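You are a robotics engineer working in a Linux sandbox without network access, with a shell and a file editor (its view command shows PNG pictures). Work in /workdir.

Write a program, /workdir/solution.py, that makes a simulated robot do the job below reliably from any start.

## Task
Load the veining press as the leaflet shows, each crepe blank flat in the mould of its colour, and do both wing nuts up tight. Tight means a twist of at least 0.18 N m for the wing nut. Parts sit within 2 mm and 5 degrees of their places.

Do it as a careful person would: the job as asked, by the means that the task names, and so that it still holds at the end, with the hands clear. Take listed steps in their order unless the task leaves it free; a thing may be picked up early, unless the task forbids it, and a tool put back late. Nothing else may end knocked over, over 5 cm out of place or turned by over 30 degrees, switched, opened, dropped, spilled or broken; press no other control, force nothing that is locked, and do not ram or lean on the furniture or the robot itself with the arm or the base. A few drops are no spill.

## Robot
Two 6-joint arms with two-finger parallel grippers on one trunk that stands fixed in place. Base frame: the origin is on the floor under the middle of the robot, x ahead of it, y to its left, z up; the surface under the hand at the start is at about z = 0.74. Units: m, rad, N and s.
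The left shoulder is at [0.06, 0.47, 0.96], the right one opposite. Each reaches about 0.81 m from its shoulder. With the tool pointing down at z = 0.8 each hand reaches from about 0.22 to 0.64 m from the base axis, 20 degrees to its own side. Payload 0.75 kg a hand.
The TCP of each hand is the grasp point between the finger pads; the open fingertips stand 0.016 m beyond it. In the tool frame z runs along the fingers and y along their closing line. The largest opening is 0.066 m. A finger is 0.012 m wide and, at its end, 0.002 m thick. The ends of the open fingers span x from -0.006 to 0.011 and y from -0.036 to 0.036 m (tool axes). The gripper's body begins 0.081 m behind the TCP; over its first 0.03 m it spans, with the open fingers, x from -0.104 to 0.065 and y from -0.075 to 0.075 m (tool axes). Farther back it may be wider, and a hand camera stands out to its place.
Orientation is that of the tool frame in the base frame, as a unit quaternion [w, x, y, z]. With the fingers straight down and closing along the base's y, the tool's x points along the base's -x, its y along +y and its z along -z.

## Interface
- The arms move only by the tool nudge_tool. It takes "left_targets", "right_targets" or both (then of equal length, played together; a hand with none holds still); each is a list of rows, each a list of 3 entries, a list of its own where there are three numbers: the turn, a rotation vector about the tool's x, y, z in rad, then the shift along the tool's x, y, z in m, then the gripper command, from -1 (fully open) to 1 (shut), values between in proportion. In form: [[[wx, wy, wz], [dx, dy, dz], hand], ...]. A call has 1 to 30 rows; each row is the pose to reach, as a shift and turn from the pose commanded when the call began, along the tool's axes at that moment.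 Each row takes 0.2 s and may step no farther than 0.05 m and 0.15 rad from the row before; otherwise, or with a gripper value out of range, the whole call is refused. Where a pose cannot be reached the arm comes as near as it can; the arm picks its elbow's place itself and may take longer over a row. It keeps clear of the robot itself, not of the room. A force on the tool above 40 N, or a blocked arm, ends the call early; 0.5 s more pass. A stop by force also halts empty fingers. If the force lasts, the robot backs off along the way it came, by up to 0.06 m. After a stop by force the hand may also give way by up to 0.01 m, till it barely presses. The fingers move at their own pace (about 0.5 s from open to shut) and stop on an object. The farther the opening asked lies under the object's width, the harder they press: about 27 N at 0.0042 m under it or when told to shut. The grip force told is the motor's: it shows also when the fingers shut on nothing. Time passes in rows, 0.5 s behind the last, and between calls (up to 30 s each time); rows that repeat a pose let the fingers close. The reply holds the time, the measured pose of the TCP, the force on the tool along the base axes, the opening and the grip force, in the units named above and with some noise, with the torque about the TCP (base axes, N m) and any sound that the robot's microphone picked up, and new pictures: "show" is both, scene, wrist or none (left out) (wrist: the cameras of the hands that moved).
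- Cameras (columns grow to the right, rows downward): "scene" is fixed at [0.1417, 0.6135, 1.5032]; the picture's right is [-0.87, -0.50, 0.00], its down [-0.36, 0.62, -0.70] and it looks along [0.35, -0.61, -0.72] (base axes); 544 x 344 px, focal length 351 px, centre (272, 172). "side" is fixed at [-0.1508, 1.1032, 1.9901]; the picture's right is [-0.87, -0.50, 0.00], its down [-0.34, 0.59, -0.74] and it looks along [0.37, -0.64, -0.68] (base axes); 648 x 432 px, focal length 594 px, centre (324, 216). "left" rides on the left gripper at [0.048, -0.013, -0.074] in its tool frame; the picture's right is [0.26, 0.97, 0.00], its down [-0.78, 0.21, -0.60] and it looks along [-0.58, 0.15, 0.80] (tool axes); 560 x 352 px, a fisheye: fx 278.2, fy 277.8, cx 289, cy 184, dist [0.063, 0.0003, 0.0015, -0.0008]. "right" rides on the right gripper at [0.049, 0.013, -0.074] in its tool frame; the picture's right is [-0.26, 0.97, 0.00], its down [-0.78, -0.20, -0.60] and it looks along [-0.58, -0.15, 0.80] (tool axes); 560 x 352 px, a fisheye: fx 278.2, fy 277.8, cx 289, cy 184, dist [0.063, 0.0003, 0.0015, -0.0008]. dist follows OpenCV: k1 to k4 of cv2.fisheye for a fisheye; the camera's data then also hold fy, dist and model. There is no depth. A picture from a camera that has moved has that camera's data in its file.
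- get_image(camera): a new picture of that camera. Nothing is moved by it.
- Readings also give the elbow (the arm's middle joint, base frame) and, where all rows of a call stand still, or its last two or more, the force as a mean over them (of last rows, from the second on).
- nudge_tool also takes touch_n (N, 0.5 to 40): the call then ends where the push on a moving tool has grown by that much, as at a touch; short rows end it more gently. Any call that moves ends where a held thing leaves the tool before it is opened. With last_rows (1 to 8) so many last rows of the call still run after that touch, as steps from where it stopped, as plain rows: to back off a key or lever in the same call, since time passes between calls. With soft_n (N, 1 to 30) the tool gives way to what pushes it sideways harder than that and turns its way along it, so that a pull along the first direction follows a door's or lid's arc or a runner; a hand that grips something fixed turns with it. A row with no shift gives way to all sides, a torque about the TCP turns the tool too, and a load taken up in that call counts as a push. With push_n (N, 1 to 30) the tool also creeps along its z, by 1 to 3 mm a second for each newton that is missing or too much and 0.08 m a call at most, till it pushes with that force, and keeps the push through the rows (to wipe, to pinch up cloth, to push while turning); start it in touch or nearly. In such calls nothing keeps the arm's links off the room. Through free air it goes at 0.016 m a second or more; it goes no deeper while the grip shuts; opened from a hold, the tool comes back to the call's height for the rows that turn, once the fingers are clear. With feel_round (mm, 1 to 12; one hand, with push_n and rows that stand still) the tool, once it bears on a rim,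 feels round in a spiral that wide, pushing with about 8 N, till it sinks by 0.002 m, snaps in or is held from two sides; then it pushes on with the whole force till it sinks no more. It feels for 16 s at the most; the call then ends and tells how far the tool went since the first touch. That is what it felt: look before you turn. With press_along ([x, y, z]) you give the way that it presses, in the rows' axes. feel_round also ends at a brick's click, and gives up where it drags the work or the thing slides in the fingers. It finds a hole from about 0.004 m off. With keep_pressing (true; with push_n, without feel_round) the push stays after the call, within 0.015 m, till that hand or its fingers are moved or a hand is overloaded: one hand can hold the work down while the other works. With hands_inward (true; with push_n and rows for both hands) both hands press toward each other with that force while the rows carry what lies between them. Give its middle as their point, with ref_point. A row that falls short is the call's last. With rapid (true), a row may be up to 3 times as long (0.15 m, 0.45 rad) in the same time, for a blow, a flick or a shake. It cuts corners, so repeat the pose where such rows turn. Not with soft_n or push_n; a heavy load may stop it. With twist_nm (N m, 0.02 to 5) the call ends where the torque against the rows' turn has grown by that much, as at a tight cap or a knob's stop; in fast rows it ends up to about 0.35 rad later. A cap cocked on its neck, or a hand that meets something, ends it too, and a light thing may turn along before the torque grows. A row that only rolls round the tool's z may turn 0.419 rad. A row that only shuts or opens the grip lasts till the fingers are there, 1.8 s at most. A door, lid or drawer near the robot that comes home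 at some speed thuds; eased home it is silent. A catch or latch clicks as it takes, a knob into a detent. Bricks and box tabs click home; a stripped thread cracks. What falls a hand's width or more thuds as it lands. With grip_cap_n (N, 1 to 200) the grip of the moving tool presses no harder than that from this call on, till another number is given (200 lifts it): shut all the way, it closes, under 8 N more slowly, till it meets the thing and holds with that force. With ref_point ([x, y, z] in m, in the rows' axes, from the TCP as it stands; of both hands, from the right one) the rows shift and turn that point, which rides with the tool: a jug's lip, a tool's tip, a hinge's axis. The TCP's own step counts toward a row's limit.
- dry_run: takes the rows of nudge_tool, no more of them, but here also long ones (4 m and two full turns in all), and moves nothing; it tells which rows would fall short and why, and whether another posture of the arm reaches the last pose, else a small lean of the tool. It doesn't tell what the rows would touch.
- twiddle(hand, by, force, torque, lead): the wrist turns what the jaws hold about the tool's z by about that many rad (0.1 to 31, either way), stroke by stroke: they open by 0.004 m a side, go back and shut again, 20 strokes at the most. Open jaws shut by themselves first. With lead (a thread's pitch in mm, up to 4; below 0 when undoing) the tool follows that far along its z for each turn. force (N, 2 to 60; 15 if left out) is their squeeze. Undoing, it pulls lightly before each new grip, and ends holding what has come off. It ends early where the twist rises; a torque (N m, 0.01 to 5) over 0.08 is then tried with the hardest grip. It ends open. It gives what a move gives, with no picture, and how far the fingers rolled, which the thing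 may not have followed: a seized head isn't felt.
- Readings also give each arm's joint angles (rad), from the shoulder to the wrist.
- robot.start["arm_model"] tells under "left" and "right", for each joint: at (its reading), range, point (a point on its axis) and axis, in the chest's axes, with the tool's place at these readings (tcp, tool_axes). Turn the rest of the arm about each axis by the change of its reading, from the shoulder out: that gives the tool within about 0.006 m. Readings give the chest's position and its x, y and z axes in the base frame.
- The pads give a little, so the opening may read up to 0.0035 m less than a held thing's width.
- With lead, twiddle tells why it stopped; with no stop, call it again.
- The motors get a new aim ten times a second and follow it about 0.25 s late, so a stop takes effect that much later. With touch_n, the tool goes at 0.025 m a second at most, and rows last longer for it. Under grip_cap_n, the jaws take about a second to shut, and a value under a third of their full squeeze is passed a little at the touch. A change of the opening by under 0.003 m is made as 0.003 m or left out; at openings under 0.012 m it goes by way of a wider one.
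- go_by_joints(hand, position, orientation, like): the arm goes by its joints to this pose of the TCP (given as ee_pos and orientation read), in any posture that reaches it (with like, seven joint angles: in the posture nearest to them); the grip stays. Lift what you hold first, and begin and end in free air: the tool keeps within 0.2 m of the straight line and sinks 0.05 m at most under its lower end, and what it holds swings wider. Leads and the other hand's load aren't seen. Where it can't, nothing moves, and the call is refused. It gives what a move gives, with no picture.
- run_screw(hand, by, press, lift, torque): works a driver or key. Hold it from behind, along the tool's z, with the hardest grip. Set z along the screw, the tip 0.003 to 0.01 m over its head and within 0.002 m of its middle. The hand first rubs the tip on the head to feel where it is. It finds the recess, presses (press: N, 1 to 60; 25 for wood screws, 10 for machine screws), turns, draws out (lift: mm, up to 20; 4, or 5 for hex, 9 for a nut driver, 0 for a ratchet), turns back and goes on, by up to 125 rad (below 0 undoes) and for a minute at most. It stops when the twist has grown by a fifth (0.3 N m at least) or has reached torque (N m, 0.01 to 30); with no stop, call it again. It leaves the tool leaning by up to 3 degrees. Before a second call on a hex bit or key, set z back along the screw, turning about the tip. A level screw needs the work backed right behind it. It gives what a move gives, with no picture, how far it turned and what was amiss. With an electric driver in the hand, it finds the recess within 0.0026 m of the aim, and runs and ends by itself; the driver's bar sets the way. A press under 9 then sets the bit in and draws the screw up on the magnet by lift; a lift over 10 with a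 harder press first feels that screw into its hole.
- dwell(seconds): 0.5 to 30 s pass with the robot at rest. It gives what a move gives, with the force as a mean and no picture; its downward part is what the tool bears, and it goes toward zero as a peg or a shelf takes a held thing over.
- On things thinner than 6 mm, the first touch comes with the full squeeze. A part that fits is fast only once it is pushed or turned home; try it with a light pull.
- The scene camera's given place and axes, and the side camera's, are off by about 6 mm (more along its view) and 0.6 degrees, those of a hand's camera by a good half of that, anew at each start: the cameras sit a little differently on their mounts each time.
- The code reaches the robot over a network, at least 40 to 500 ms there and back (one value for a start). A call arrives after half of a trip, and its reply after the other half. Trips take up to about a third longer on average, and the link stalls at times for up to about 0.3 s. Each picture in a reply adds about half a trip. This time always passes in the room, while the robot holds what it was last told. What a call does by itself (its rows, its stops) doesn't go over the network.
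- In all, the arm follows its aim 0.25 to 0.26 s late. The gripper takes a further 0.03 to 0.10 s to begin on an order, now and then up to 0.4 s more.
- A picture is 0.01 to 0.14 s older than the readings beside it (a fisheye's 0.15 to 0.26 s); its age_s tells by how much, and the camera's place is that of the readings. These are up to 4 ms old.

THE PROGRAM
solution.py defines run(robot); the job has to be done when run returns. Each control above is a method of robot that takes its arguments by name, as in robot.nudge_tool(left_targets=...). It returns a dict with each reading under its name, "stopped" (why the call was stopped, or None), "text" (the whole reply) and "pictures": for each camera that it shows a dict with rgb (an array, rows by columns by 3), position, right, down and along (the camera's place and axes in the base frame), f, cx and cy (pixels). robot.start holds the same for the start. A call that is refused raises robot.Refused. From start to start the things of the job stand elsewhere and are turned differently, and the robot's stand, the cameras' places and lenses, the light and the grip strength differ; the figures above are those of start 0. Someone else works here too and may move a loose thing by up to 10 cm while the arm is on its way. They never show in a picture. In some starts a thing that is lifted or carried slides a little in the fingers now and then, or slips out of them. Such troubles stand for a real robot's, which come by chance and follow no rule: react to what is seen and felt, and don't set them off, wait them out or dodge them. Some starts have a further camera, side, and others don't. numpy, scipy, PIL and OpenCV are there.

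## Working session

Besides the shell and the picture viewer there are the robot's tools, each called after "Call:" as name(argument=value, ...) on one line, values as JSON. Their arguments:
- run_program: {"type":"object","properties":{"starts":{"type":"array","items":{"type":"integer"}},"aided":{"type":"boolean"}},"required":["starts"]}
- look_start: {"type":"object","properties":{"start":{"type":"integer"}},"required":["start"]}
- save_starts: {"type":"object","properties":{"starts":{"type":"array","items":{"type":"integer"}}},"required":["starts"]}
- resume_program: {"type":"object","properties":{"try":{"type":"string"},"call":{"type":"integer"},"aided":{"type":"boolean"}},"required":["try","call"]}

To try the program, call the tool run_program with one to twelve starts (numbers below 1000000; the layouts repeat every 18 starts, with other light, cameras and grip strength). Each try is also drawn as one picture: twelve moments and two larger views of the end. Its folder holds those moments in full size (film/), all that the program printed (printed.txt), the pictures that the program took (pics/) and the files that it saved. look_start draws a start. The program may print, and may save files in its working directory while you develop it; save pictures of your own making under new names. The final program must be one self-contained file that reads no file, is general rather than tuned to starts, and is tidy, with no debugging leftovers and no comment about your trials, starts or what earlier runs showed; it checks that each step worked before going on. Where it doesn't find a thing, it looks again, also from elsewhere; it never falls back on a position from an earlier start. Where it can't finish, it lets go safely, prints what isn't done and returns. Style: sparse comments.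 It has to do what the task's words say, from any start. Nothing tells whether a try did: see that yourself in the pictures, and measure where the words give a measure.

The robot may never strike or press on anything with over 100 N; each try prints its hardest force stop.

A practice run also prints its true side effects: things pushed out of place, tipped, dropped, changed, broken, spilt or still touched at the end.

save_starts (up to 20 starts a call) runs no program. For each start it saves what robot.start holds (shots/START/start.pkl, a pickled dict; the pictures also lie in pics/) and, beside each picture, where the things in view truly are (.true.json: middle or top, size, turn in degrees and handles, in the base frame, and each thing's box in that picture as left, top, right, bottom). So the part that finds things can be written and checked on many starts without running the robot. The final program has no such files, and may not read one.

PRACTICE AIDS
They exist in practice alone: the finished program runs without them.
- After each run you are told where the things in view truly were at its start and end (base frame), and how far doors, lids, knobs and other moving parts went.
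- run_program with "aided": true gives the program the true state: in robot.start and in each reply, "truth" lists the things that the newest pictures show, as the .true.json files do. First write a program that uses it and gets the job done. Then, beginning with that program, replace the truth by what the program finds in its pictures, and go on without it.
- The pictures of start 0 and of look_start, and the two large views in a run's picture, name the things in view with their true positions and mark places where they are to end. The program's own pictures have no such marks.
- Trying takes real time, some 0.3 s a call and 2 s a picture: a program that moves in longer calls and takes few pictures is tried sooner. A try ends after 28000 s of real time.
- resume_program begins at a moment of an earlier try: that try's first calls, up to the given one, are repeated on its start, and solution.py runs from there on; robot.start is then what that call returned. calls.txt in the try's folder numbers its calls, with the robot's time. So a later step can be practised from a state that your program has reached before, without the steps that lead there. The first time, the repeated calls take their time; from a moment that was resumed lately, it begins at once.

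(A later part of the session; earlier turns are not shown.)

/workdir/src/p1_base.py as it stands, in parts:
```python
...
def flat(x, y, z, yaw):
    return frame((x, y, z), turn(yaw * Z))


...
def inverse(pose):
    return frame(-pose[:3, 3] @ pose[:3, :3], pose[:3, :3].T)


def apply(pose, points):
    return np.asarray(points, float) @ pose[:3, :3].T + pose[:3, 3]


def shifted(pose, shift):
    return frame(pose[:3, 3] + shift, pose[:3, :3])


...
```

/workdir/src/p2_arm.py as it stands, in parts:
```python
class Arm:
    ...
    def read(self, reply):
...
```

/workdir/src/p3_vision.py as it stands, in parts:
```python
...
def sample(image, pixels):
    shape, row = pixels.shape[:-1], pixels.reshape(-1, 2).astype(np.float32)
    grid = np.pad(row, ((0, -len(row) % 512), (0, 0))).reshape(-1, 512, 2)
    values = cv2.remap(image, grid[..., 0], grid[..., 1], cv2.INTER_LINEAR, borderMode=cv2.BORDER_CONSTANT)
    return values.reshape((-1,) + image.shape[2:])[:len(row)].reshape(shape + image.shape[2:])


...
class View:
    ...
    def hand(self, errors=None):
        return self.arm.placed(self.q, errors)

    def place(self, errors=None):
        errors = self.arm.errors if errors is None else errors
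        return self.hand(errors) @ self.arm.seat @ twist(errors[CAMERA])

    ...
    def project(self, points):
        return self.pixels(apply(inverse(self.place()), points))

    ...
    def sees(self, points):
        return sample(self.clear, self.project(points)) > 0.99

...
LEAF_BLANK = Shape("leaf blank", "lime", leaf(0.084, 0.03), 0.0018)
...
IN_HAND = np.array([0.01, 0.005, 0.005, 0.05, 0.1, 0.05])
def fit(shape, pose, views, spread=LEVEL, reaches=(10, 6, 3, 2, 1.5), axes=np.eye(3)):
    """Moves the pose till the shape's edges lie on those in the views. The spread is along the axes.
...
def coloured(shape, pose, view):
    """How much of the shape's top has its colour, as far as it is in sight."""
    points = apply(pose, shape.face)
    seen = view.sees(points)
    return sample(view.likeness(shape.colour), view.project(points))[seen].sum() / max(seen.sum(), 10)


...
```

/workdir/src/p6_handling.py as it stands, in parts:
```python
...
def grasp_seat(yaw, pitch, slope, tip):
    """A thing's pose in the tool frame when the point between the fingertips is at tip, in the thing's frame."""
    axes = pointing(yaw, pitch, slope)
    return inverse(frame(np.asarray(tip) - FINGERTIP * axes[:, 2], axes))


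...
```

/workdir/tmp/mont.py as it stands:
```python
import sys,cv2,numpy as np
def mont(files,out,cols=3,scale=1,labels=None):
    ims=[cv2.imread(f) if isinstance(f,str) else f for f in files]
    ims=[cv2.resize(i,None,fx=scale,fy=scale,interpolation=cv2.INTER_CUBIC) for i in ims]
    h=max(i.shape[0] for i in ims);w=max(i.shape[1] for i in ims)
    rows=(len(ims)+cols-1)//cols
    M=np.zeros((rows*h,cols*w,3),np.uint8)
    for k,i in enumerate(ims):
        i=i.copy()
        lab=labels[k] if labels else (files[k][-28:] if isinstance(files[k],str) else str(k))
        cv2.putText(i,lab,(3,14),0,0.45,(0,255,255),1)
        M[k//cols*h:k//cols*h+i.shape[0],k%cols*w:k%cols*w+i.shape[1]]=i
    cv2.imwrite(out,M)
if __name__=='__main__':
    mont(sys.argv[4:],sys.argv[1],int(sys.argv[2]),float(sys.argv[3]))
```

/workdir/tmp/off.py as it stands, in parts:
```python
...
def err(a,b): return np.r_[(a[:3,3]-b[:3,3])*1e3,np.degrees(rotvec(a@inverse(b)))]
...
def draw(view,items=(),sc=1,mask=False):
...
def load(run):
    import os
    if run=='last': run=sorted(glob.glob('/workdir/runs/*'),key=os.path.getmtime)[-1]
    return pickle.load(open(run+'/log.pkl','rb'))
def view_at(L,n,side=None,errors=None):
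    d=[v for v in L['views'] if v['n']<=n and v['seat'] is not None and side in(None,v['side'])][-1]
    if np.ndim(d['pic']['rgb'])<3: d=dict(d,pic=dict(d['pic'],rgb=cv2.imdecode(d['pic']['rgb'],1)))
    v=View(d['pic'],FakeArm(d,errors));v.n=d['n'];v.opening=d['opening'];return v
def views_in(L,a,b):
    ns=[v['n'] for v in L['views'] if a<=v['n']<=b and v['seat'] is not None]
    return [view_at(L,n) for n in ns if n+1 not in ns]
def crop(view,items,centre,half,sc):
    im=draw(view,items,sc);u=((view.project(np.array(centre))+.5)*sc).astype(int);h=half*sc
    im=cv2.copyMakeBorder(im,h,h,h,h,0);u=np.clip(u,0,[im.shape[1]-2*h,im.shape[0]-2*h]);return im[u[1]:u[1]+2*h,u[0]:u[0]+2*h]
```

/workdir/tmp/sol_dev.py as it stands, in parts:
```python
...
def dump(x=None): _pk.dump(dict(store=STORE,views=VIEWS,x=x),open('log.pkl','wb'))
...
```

View /workdir/tmp/a.png

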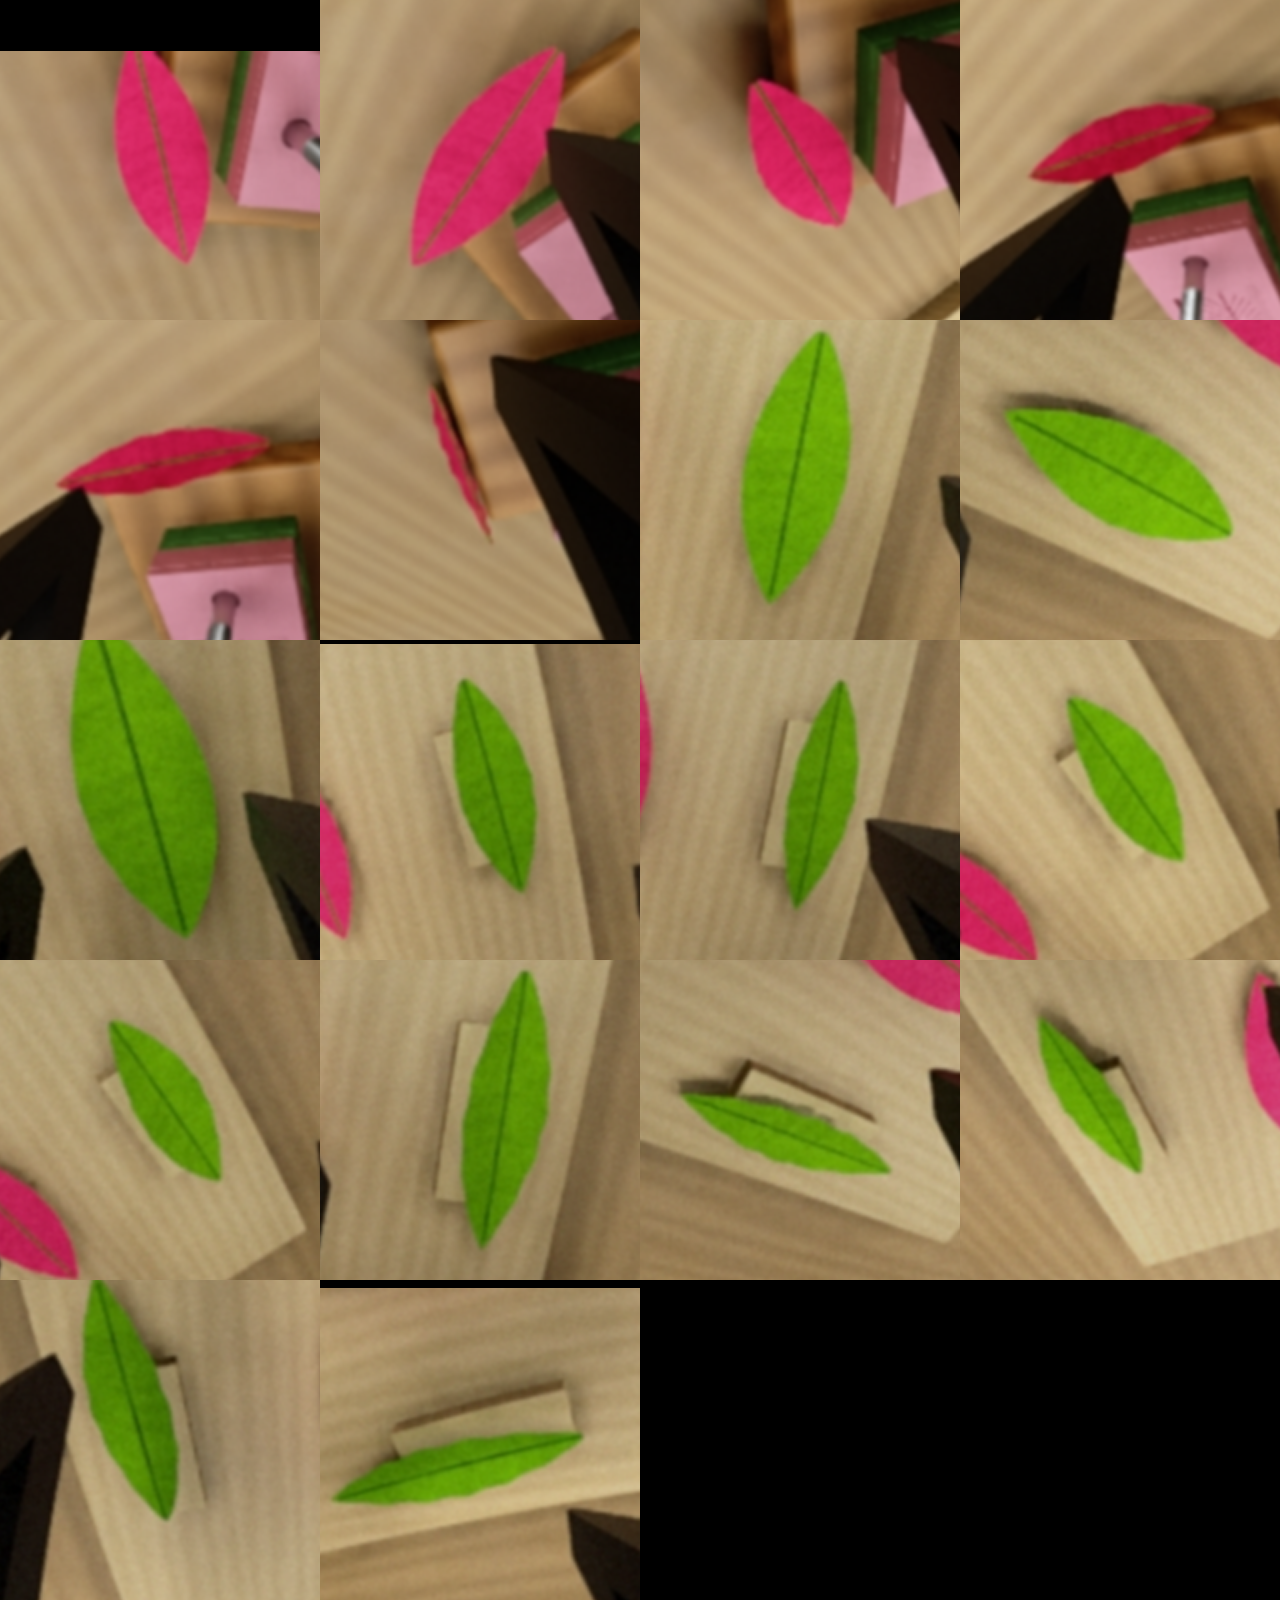

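```bash
cd /workdir; sed -n 268,284p runs/072_start30/calls.txt | cut -c1-330; python3 - <<'E'
exec(open('/workdir/tmp/off.py').read())
L=load('runs/072_start25')
vs=views_in(L,643,800)
c=np.array([0.416,-0.044,0.755])
ims=[];
for v in vs:
    if v.sees(c[None])[0] and np.linalg.norm(v.place()[:3,3]-c)<0.26:
        print(v.n,v.arm.side,(v.place()[:3,3]-c))
        ims.append(crop(v,[],c,64,2))
ims=ims[:15]
while len(ims)%5: ims.append(0*ims[0])
cv2.imwrite('tmp/a.png',np.vstack([np.hstack(ims[k:k+5]) for k in range(0,len(ims),5)]))
E
```

```text
268 718.7 s nudge_tool
269 719.8 s nudge_tool
270 722.0 s nudge_tool
271 723.5 s nudge_tool
272 724.9 s nudge_tool
273 726.2 s nudge_tool
274 727.6 s nudge_tool
275 733.7 s nudge_tool
276 735.3 s nudge_tool
277 737.0 s nudge_tool
278 739.1 s nudge_tool
279 740.7 s nudge_tool
280 742.5 s nudge_tool
281 743.6 s go_by_joints
282 745.0 s nudge_tool
283 746.1 s nudge_tool
284 749.2 s nudge_tool
673 left [-0.08 -0.01  0.18]
676 left [0.05 0.05 0.12]
709 right [-0.   -0.08  0.21]
723 right [ 0.06 -0.    0.14]
725 right [-0.06  0.04  0.14]
727 right [0.01 0.04 0.15]
730 right [ 0.   -0.1   0.16]
747 right [ 0.01 -0.04  0.19]
749 right [ 0.01 -0.13  0.11]
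751 right [ 0.03 -0.04  0.18]
754 right [-0.07  0.    0.14]
766 left [-0.07 -0.02  0.16]
768 left [0.02 0.08 0.13]
800 right [-0.03 -0.1   0.19]
```

View /workdir/tmp/a.png

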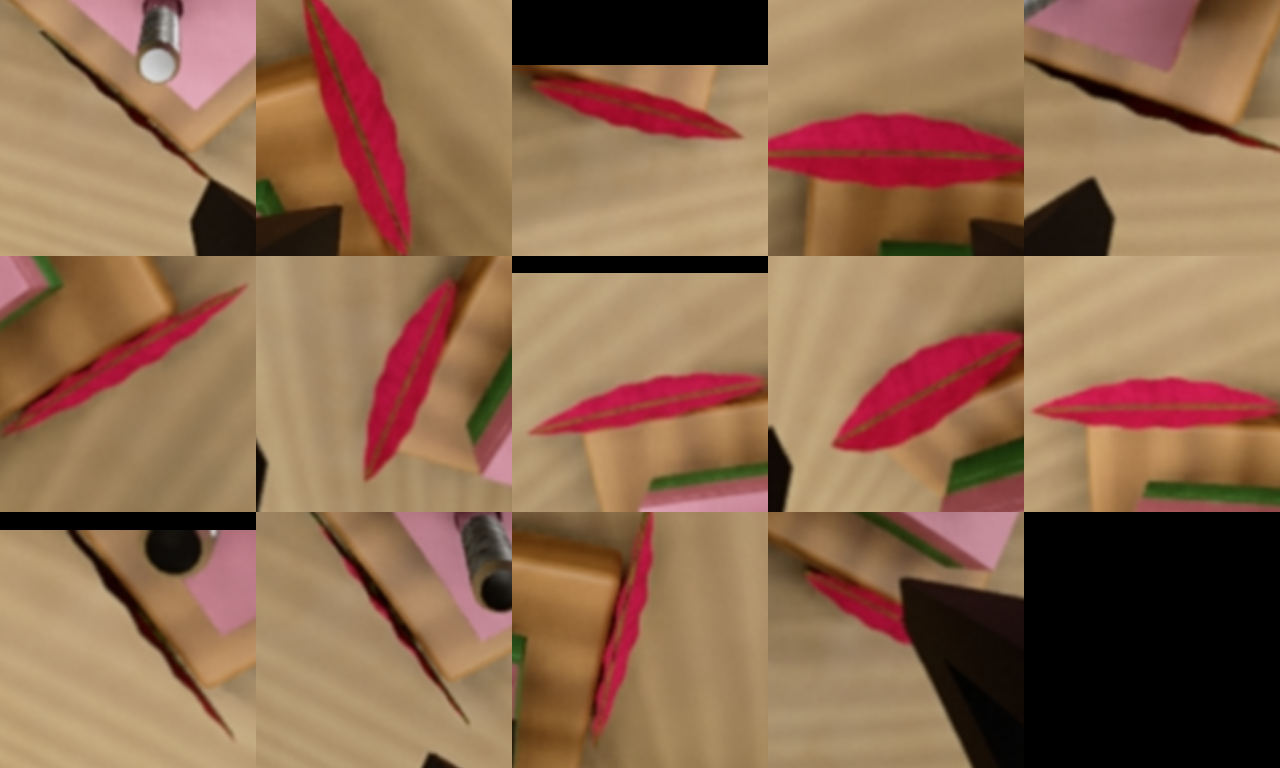

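```bash
cd /workdir; for d in runs/066* runs/070* runs/072*; do awk -v d=$d '/pick (right|left) (leaf|petal) blank/{p=$0; getline; while($0~/held/){getline}; split(p,a,"at "); print substr(d,6), substr(a[2],1,45), "|", substr($0,11,80)}' $d/dbg.txt; done
```

```text
070_start21 (634.8 -347.7 766.9 yaw -96.8 tilt 0.4 roll 0 |    picked open 29.7 vs plan [ 0.28  0.04 -0.87  0.19 -0.13  0.22]
070_start21 (570.3 -341.7 766.0 yaw -96.7 tilt 1.9 roll - |    picked open 29.7 vs plan [ 1.53 -0.07 -0.62  0.77 -2.39 -0.27]
070_start22 (636.2 -335.8 766.2 yaw -90.6 tilt 1.5 roll 1 |    picked open 29.9 vs plan [ 0.64  0.18 -1.53 -0.    0.71  0.34]
070_start22 (571.2 -335.7 766.9 yaw -90.2 tilt 2.1 roll 2 |    picked open 29.9 vs plan [-0.14  0.09  0.55  0.21  0.62 -0.  ]
070_start23 (632.5 -335.8 766.2 yaw -99.4 tilt 1.6 roll - | !! TROUBLE the leaf blank is not in the fingers as it was
070_start23 (300.7 -361.9 740.0 yaw 28.9 tilt 0.0 roll 0) |    picked open 29.7 vs plan [ 2.06  0.21 -1.47 -0.33  0.04 -0.45]
070_start23 (568.2 -324.9 765.9 yaw -100.2 tilt 1.4 roll  |    picked open 30.0 vs plan [ 0.37  0.27 -2.18  0.43  0.6  -0.03]
070_start24 (632.9 -335.7 766.2 yaw -98.7 tilt 0.9 roll 0 | !! TROUBLE the leaf blank is not in the fingers as it was
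070_start24 (302.3 -291.9 740.0 yaw 29.9 tilt 0.0 roll 0) |    picked open 29.6 vs plan [ 0.51  0.19 -1.12 -0.49 -1.07  0.26]
070_start24 (568.8 -325.1 766.2 yaw -98.7 tilt 1.0 roll 1 |    picked open 29.6 vs plan [ 0.63  0.07  0.53  0.61 -0.38 -0.3 ]
070_start27 (626.4 -265.8 767.8 yaw -82.7 tilt 4.5 roll 1 | !! TROUBLE the leaf blank is not in the fingers as it was
070_start27 (299.6 -222.0 740.0 yaw 49.1 tilt 0.0 roll 0) |    picked open 29.6 vs plan [ 2.53  0.13 -1.52 -0.16  0.13  0.01]
070_start27 (561.6 -276.0 766.7 yaw -83.7 tilt 0.9 roll - |    picked open 29.6 vs plan [ 0.9   0.12 -0.36  0.24  0.29 -0.29]
070_start28 (618.1 -271.6 767.2 yaw -89.4 tilt 0.9 roll 1 |    picked open 30.0 vs plan [ 0.19  0.26 -1.59  0.2   0.62  0.09]
070_start28 (553.4 -272.2 767.1 yaw -89.7 tilt 0.4 roll 0 |    picked open 30.0 vs plan [ 0.87  0.14 -0.26  0.05 -0.77  0.39]
070_start32 (635.2 -301.2 767.1 yaw -81.6 tilt 2.0 roll 2 |    picked open 29.5 vs plan [-0.34 -0.    0.51  0.99  1.79  0.1 ]
070_start32 (571.0 -311.0 767.0 yaw -80.8 tilt 1.0 roll 1 |    picked open 29.8 vs plan [ 0.19  0.04  1.79  0.39  0.18 -0.12]
070_start33 (605.1 -248.9 765.9 yaw -94.4 tilt 1.0 roll - | !! TROUBLE the leaf blank is not in the fingers as it was
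070_start33 (341.8 -432.0 740.0 yaw -0.6 tilt 0.0 roll 0) |    picked open 29.6 vs plan [ 1.95  0.08 -1.47 -0.12 -0.47  0.13]
070_start33 (540.3 -244.0 766.0 yaw -94.5 tilt 1.7 roll - |    picked open 29.8 vs plan [ 0.16  0.07 -1.44  0.55 -1.23  0.6 ]
072_start18 (615.2 -288.8 767.4 yaw -106.3 tilt 1.0 roll  |    picked open 29.8 vs plan [ 1.03  0.13 -1.81  0.47 -1.44  0.38]
072_start18 (552.9 -270.7 766.6 yaw -105.6 tilt 1.4 roll  |    picked open 29.6 vs plan [ 1.55  0.05 -2.07  0.17 -3.01  0.62]
072_start19 (606.3 -256.0 766.8 yaw -96.9 tilt 1.3 roll - |    picked open 29.6 vs plan [ 0.14  0.27 -0.04  0.03 -0.81 -0.37]
072_start19 (541.8 -247.1 766.9 yaw -96.7 tilt 1.4 roll 1 |    picked open 29.6 vs plan [-0.46  0.21 -2.2   0.55  1.87  0.24]
072_start20 (627.5 -302.1 766.2 yaw -92.7 tilt 1.7 roll - |    picked open 29.9 vs plan [ 0.46  0.07 -1.42  0.22 -1.95  0.53]
072_start20 (562.8 -299.0 766.0 yaw -94.7 tilt 1.0 roll 1 |    picked open 29.9 vs plan [ 1.12  0.01 -1.2  -0.18 -0.89 -0.74]
072_start25 (639.2 -369.4 767.1 yaw -96.1 tilt 0.9 roll 1 |    picked open 29.7 vs plan [ 1.02  0.34 -1.38 -0.23  0.86  0.2 ]
072_start25 (574.4 -362.8 766.4 yaw -96.6 tilt 2.9 roll 1 |    picked open 29.7 vs plan [ 0.79  0.07 -0.19 -1.46 -0.9   0.29]
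072_start26 (631.1 -321.9 766.3 yaw -90.5 tilt 1.7 roll 2 |    picked open 29.6 vs plan [ 0.06 -0.08  2.98  0.57  1.42 -0.26]
072_start26 (566.0 -322.7 766.1 yaw -90.0 tilt 0.5 roll 0 |    picked open 29.8 vs plan [ 1.33 -0.13  0.09  0.54 -0.45  0.07]
072_start29 (645.0 -340.0 766.0 yaw -91.7 tilt 1.0 roll - |    picked open 29.7 vs plan [ 0.68  0.16 -2.28  0.12 -0.19  0.42]
072_start29 (579.9 -337.8 766.3 yaw -92.1 tilt 2.2 roll 2 |    picked open 29.7 vs plan [ 0.01  0.08 -0.86  0.67  1.05  0.06]
072_start30 (629.6 -328.6 766.7 yaw -94.8 tilt 0.5 roll 0 | !! TROUBLE the fingers missed the leaf blank
072_start30 (620.7 -353.4 766.5 yaw -53.3 tilt 13.9 roll  |    picked open 29.6 vs plan [ 0.38 -0.39  0.46 -1.82 -3.16  0.09]
072_start30 (564.7 -322.5 766.6 yaw -94.7 tilt 1.5 roll 1 |    picked open 29.6 vs plan [ 0.8   0.12 -1.1  -1.01 -0.63  0.24]
072_start31 (638.9 -366.2 767.0 yaw -97.4 tilt 1.8 roll 2 |    picked open 29.5 vs plan [-0.23  0.39 -2.07 -0.09  1.61  0.25]
072_start31 (574.3 -359.4 766.3 yaw -97.7 tilt 0.9 roll 0 |    picked open 29.5 vs plan [ 0.22  0.19  0.29  0.09 -0.61 -0.3 ]
```

```bash
cd /workdir; for d in runs/066* runs/070* runs/072*; do grep -H -E 'left the tool|!!' $d/dbg.txt | cut -c6-140 | grep -v 'was not found' ; done | head -70
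```

```text
066_start0/dbg.txt: 817 #330 !! TROUBLE the leaf blank is not under the fingers
066_start0/dbg.txt: 874 #360 !! TROUBLE the leaf blank is not under the fingers
066_start0/dbg.txt:2101 #976 !! TROUBLE the wing nut is not in the fingers as it was
066_start17/dbg.txt:1782 #864 !! TROUBLE a wing nut is not between the fingers
066_start3/dbg.txt: 643 #274   STOP right stopped in row 16 (right hand): the held thing left the tool; the commanded pose is now the m
066_start3/dbg.txt: 644 #275 !! TROUBLE the right arm was stopped on its way
066_start3/dbg.txt:1004 #412 !! TROUBLE the leaf blank can't be taken as it lies
066_start3/dbg.txt:1301 #520 !! TROUBLE the leaf blank can't be taken as it lies
066_start3/dbg.txt:1580 #632 !! TROUBLE the leaf blank can't be taken as it lies
066_start3/dbg.txt:1923 #754 !! TROUBLE the leaf blank can't be taken as it lies
066_start3/dbg.txt:2242 #872 !! TROUBLE the leaf blank can't be taken as it lies
066_start3/dbg.txt:2527 #983 !! TROUBLE the leaf blank can't be taken as it lies
066_start3/dbg.txt:2788 #1091 !! TROUBLE the leaf blank can't be taken as it lies
066_start3/dbg.txt:3064 #1196 !! TROUBLE the leaf blank can't be taken as it lies
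066_start3/dbg.txt:3371 #1317 !! TROUBLE the leaf blank can't be taken as it lies
066_start3/dbg.txt:3624 #1416 !! TROUBLE the leaf blank can't be taken as it lies
066_start3/dbg.txt:3956 #1538 !! TROUBLE the leaf blank can't be taken as it lies
066_start9/dbg.txt:1458 #721 !! TROUBLE the wing nut can't be reached as it lies
066_start9/dbg.txt:1481 #731 !! TROUBLE the wing nut can't be reached as it lies
066_start9/dbg.txt:1503 #741 !! TROUBLE the wing nut can't be reached as it lies
066_start9/dbg.txt:1572 #770 !! TROUBLE the wing nut can't be reached as it lies
066_start9/dbg.txt:1596 #782 !! TROUBLE the wing nut can't be reached as it lies
066_start9/dbg.txt:1620 #794 !! TROUBLE the wing nut can't be reached as it lies
066_start9/dbg.txt:1648 #806 !! TROUBLE the wing nut can't be reached as it lies
066_start9/dbg.txt:1672 #817 !! TROUBLE the wing nut can't be reached as it lies
066_start9/dbg.txt:1703 #830 !! TROUBLE the wing nut can't be reached as it lies
066_start9/dbg.txt:1725 #840 !! TROUBLE the wing nut can't be reached as it lies
066_start9/dbg.txt:1746 #850 !! TROUBLE the wing nut can't be reached as it lies
066_start9/dbg.txt:1770 #860 !! TROUBLE the wing nut can't be reached as it lies
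070_start21/dbg.txt:1460 #842   STOP right stopped in row 2 (right hand): the held thing left the tool; the commanded pose is now the m
070_start21/dbg.txt:1917 #1126 !! TROUBLE a wing nut has tipped in the fingers
070_start23/dbg.txt: 632 #283 !! TROUBLE the leaf blank is not in the fingers as it was
070_start24/dbg.txt: 602 #273 !! TROUBLE the leaf blank is not in the fingers as it was
070_start27/dbg.txt: 686 #311 !! TROUBLE the leaf blank is not in the fingers as it was
070_start27/dbg.txt:1031 #509   STOP left stopped in row 5 (left hand): the held thing left the tool; the commanded pose is now the mea
070_start27/dbg.txt:1032 #510 !! TROUBLE the cover mould is not in the fingers as it was
070_start27/dbg.txt:1375 #725   STOP right stopped in row 5 (right hand): the held thing left the tool; the commanded pose is now the m
070_start27/dbg.txt:1377 #727 !! TROUBLE the wing nut is not in the fingers as it was
070_start32/dbg.txt:1577 #759 !! TROUBLE the pressure plate would not go over the studs
070_start32/dbg.txt:1612 #777 !! TROUBLE the pressure plate is no longer where it was
070_start33/dbg.txt: 785 #291 !! TROUBLE the leaf blank is not in the fingers as it was
070_start33/dbg.txt:2104 #928 !! TROUBLE a wing nut can't be reached as it lies
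070_start33/dbg.txt:2484 #1063 !! TROUBLE a wing nut can't be reached as it lies
070_start33/dbg.txt:2510 #1074 !! TROUBLE a wing nut can't be reached as it lies
070_start33/dbg.txt:2538 #1084 !! TROUBLE a wing nut can't be reached as it lies
070_start33/dbg.txt:2569 #1095 !! TROUBLE a wing nut can't be reached as it lies
070_start33/dbg.txt:2600 #1107 !! TROUBLE a wing nut can't be reached as it lies
070_start33/dbg.txt:2629 #1118 !! TROUBLE a wing nut can't be reached as it lies
070_start33/dbg.txt:2656 #1128 !! TROUBLE a wing nut can't be reached as it lies
070_start33/dbg.txt:2683 #1138 !! TROUBLE a wing nut can't be reached as it lies
070_start33/dbg.txt:2786 #1176 !! TROUBLE a wing nut can't be reached as it lies
070_start33/dbg.txt:2844 #1197 !! TROUBLE a wing nut can't be reached as it lies
072_start19/dbg.txt: 708 #293   STOP left stopped in row 5 (left hand): the held thing left the tool; the commanded pose is now the mea
072_start19/dbg.txt: 708 #294 !! TROUBLE the leaf mould is not in the fingers as it was
072_start19/dbg.txt: 726 #304 !! TROUBLE the leaf mould can't be reached as it lies
072_start19/dbg.txt:1520 #783   STOP right stopped in row 8 (right hand): the held thing left the tool; the commanded pose is now the m
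072_start19/dbg.txt:1521 #784 !! TROUBLE the right arm was stopped on its way
072_start19/dbg.txt:1996 #1082   STOP right stopped in row 7 (right hand): the held thing left the tool; the commanded pose is now the 
072_start19/dbg.txt:1997 #1083 !! TROUBLE the right arm was stopped on its way
072_start19/dbg.txt:2054 #1117 !! TROUBLE the fingers missed the wing nut
072_start20/dbg.txt: 981 #451 !! TROUBLE the cover mould is not in the fingers as it was
072_start25/dbg.txt: 363 #140 !! TROUBLE the right arm does not reach
072_start25/dbg.txt:1304 #617   STOP right stopped in row 9 (right hand): the held thing left the tool; the commanded pose is now the m
072_start25/dbg.txt:1304 #618 !! TROUBLE the right arm was stopped on its way
072_start26/dbg.txt:1003 #459 !! TROUBLE the petal blank is not under the fingers
072_start26/dbg.txt:1491 #733   STOP right stopped in row 5 (right hand): the held thing left the tool; the commanded pose is now the m
072_start26/dbg.txt:1493 #735 !! TROUBLE the wing nut is not in the fingers as it was
072_start30/dbg.txt: 741 #279 !! TROUBLE the fingers missed the leaf blank
072_start30/dbg.txt: 755 #287 !! TROUBLE the leaf blank can't be reached as it lies
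072_start30/dbg.txt: 833 #320 !! TROUBLE the leaf blank can't be reached as it lies
```

```bash
cd /workdir; for s in 23:283 24:273 27:311 33:291; do grep -B4 -A3 -E "#${s#*:} !!" runs/070_start${s%:*}/dbg.txt | cut -c1-150; done; python3 - <<'E'
exec(open('/workdir/tmp/off.py').read())
ims=[]
for s,n in((23,283),(24,273),(27,311),(33,291)):
    L=load('runs/070_start%d'%s)
    v=view_at(L,n);print(v.n,v.opening)
    ims.append(draw(v,[],1))
mont(ims,'tmp/a.png',2)
E
```

```text
 594 #261 == stack_plate_leaf_mould OK
 611 #268 measure right leaf blank -> (632.5 -335.8 766.2 yaw -99.4 tilt 1.6 roll -1)
 611 #268 pick right leaf blank at (632.5 -335.8 766.2 yaw -99.4 tilt 1.6 roll -1) toolz [ 0.02  0.02 -1.  ] tooly [ 0.99 -0.16  0.01] seat [ 0.  0. 1
 632 #283    held: LOST
 632 #283 !! TROUBLE the leaf blank is not in the fingers as it was
 649 #291 put_aside right -> None
 650 #292 recover right -> None
 658 #297 measure right leaf blank -> (300.7 -361.9 740.6 yaw 28.9 tilt 0.1 roll 0)
 572 #259 == stack_plate_leaf_mould OK
 587 #264 measure right leaf blank -> (632.9 -335.7 766.2 yaw -98.7 tilt 0.9 roll 0)
 587 #264 pick right leaf blank at (632.9 -335.7 766.2 yaw -98.7 tilt 0.9 roll 0) toolz [ 0.02 -0.   -1.  ] tooly [ 0.99 -0.15  0.02] seat [ 0.  0. 14
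 602 #273    held: LOST
 602 #273 !! TROUBLE the leaf blank is not in the fingers as it was
 619 #281 put_aside right -> None
 620 #282 recover right -> None
 629 #288 measure right leaf blank -> (302.3 -291.9 740.3 yaw 29.9 tilt 0.3 roll 0)
 656 #295 == stack_plate_leaf_mould OK
 671 #300 measure right leaf blank -> (626.4 -265.8 767.8 yaw -82.7 tilt 4.5 roll 1)
 671 #300 pick right leaf blank at (626.4 -265.8 767.8 yaw -82.7 tilt 4.5 roll 1) toolz [-0.04  0.31 -0.95] tooly [ 0.99 -0.07 -0.07] seat [-2.43 -0. 
 686 #311    held: LOST
 686 #311 !! TROUBLE the leaf blank is not in the fingers as it was
 703 #319 put_aside right -> None
 704 #320 recover right -> None
 714 #325 measure right leaf blank -> (299.6 -222.0 741.0 yaw 49.1 tilt 1.0 roll 1)
 750 #274 == stack_plate_leaf_mould OK
 765 #279 measure right leaf blank -> (605.1 -248.9 765.9 yaw -94.4 tilt 1.0 roll -0)
 765 #279 pick right leaf blank at (605.1 -248.9 765.9 yaw -94.4 tilt 1.0 roll -0) toolz [ 0.02  0.01 -1.  ] tooly [ 1.   -0.08  0.02] seat [ 0.  0. 1
 785 #291    held: LOST
 785 #291 !! TROUBLE the leaf blank is not in the fingers as it was
 803 #299 put_aside right -> None
 804 #300 recover right -> None
 817 #306 measure right leaf blank -> (341.8 -432.0 740.5 yaw -0.6 tilt 1.8 roll 0)
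283 0.0297
273 0.0296
311 0.0296
291 0.0296
```

View /workdir/tmp/a.png

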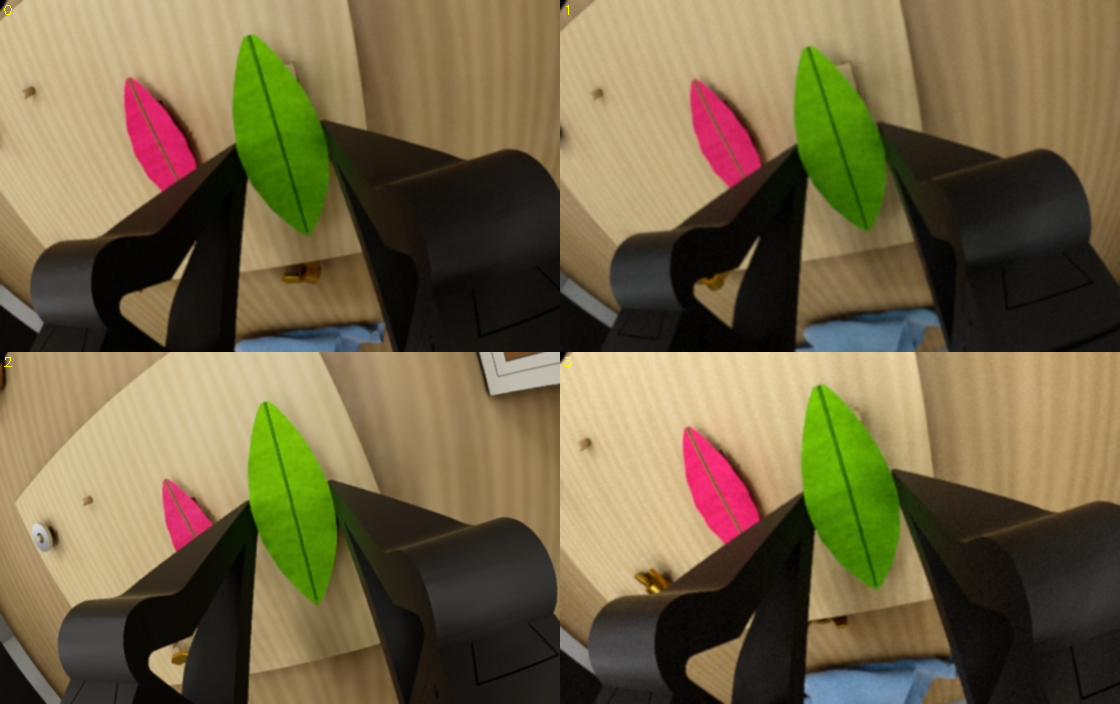

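```bash
cd /workdir; python3 - <<'E'
exec(open('/workdir/tmp/off.py').read())
exec(open('src/p6_handling.py').read().split('class Handling')[0])
ims=[]
for s,n in((23,283),(24,273),(27,311),(33,291)):
    L=load('runs/070_start%d'%s)
    v=view_at(L,n)
    seat=grasp_seat(0,0.3 if s==27 else 0,0,-0.002*Z)
    axes=v.hand()[:3,:3]
    for yaw in (0,np.pi):
      for down in (0,0.003,-0.002):
        g=v.hand()@shifted(seat@flat(0,0,0,yaw),down*Z)
        pose,m,seen=fit(LEAF_BLANK,g,[v],IN_HAND,(6,3,2,1.5),axes)
        print(s,'%.1f'%yaw,down,'m %.2f seen %.2f col %.2f'%(m,seen,coloured(LEAF_BLANK,pose,v)),err(inverse(v.hand())@pose,seat@flat(0,0,0,yaw)))
    px=v.project(apply(pose,LEAF_BLANK.face));t=sample(v.tones,px);print(np.percentile(t,[5,50,95],axis=0))
    ims.append(crop(v,[(LEAF_BLANK,pose)],pose[:3,3],110,2))
mont(ims,'tmp/a.png',2)
E
```

```text
23 0.0 0 m 0.86 seen 0.79 col 1.00 [ 2.09  0.29 -3.42  0.37 -1.9   0.76]
23 0.0 0.003 m 0.44 seen 0.86 col 1.00 [ 1.69  0.54  1.42  0.51 -2.9  -1.92]
23 0.0 -0.002 m 0.84 seen 0.79 col 1.00 [ 2.01  0.3  -3.52  0.65 -1.52  0.81]
23 3.1 0 m 0.72 seen 0.77 col 1.00 [ 2.16 -0.17 -3.03 -0.85  0.36  0.35]
23 3.1 0.003 m 0.38 seen 0.86 col 1.00 [ 0.24  0.43  3.07 -0.41 -4.24  0.55]
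23 3.1 -0.002 m 0.69 seen 0.75 col 1.00 [ 2.11 -0.19 -3.04 -0.44  0.49  0.28]
[[-1.61  2.12 -0.72]
 [-1.52  2.52 -0.39]
 [-1.38  2.75 -0.09]]
24 0.0 0 m 0.86 seen 0.77 col 1.00 [ 1.06  0.33 -4.13  0.32 -0.1  -0.32]
24 0.0 0.003 m 0.42 seen 0.86 col 1.00 [ 0.69  0.44 -0.   -0.83 -1.22 -2.47]
24 0.0 -0.002 m 0.84 seen 0.77 col 1.00 [ 1.09  0.33 -4.19  0.03 -0.09 -0.29]
24 3.1 0 m 0.84 seen 0.77 col 1.00 [ 2.63  0.31 -4.06  0.8   0.31 -0.19]
24 3.1 0.003 m 0.48 seen 0.79 col 1.00 [ 0.34  0.32 -1.11  0.96 -1.09  0.5 ]
24 3.1 -0.002 m 0.84 seen 0.77 col 1.00 [ 2.81  0.29 -4.07  0.38 -0.1  -0.37]
[[-1.74  2.32 -0.67]
 [-1.53  2.54 -0.34]
 [-1.42  2.7  -0.05]]
27 0.0 0 m 0.23 seen 0.86 col 1.00 [-2.14 -0.61  5.57 -0.73 -5.53 -0.48]
27 0.0 0.003 m 0.30 seen 0.71 col 1.00 [-0.29  1.09  1.63 -0.05 -2.55 -2.25]
27 0.0 -0.002 m 0.30 seen 0.66 col 1.00 [-1.88  1.35 -1.36 -1.57 -3.95 -2.94]
27 3.1 0 m 0.31 seen 0.70 col 1.00 [ 0.11  1.38 -1.06 -1.17 -3.46 -3.42]
27 3.1 0.003 m 0.30 seen 0.77 col 1.00 [ 0.52 -0.12  3.99  0.57 -3.69 -1.04]
27 3.1 -0.002 m 0.12 seen 0.71 col 1.00 [ 0.29  0.02 -2.5   0.2  -1.65  0.05]
[[-1.52  2.17 -0.36]
 [-1.44  2.55 -0.19]
 [-1.32  2.71  0.07]]
33 0.0 0 m 0.84 seen 0.80 col 1.00 [ 0.7   0.03 -3.94  1.04 -0.73  0.47]
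33 0.0 0.003 m 0.56 seen 0.86 col 1.00 [ 0.41  0.36 -0.33  0.83 -1.43 -1.54]
33 0.0 -0.002 m 0.87 seen 0.80 col 1.00 [ 0.74  0.06 -4.24  0.91 -0.24  0.51]
33 3.1 0 m 0.86 seen 0.79 col 1.00 [ 2.54  0.04 -3.92  0.93 -0.78  0.45]
33 3.1 0.003 m 0.52 seen 0.89 col 1.00 [ 2.22  0.29  0.21 -0.66 -2.23 -1.78]
33 3.1 -0.002 m 0.80 seen 0.79 col 1.00 [ 2.38  0.09 -4.16  1.25 -0.14  0.5 ]
[[-1.73  2.33 -0.59]
 [-1.52  2.54 -0.26]
 [-1.42  2.8   0.03]]
```

```bash
cd /workdir; cat tmp/sub.py; nproc; free -g | head -2; cat > tmp/mk_flat.py <<'E'
exec(open('/workdir/tmp/off.py').read())
import re
out=[]
for run in sorted(glob.glob('runs/070_*')+glob.glob('runs/072_*')):
    L=load(run)
    ns=[v['n'] for v in L['views'] if v['seat'] is not None]
    looks=[n for n in ns if n+1 not in ns]
    last={}
    for l in open(run+'/dbg.txt'):
        m=re.match(r'\s*\d+ #(\d+) measure (left|right) (.* (blank|mould)|pressure plate) -> (.*)',l)
        if not m: continue
        n=int(m[1]);k=[x for x in looks if x<=n][-2:]
        if n not in ns: continue
        if n not in k: k=[k[-1],n]
        if '25' in run[-2:] and n>800: continue
        vs=[[v for v in L['views'] if v['n']==x][-1] for x in k]
        out.append(dict(run=run[5:],n=n,name=m[3],res=m[5],views=vs))
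pickle.dump(out,open('tmp/flat.pkl','wb'));print(len(out))
E
python3 tmp/mk_flat.py
```

```text
def sub(f,pairs):
    s=open(f).read()
    for a,b in pairs:
        assert s.count(a)==1,(f,a,s.count(a))
        s=s.replace(a,b)
    open(f,'w').write(s)
def between(f,start,end,new):
    s=open(f).read();i=s.index(start);j=s.index(end,i+1) if end else len(s)
    open(f,'w').write(s[:i]+new+s[j:])
2
               total        used        free      shared  buff/cache   available
Mem:               3           0           2           0           1           3
255
```

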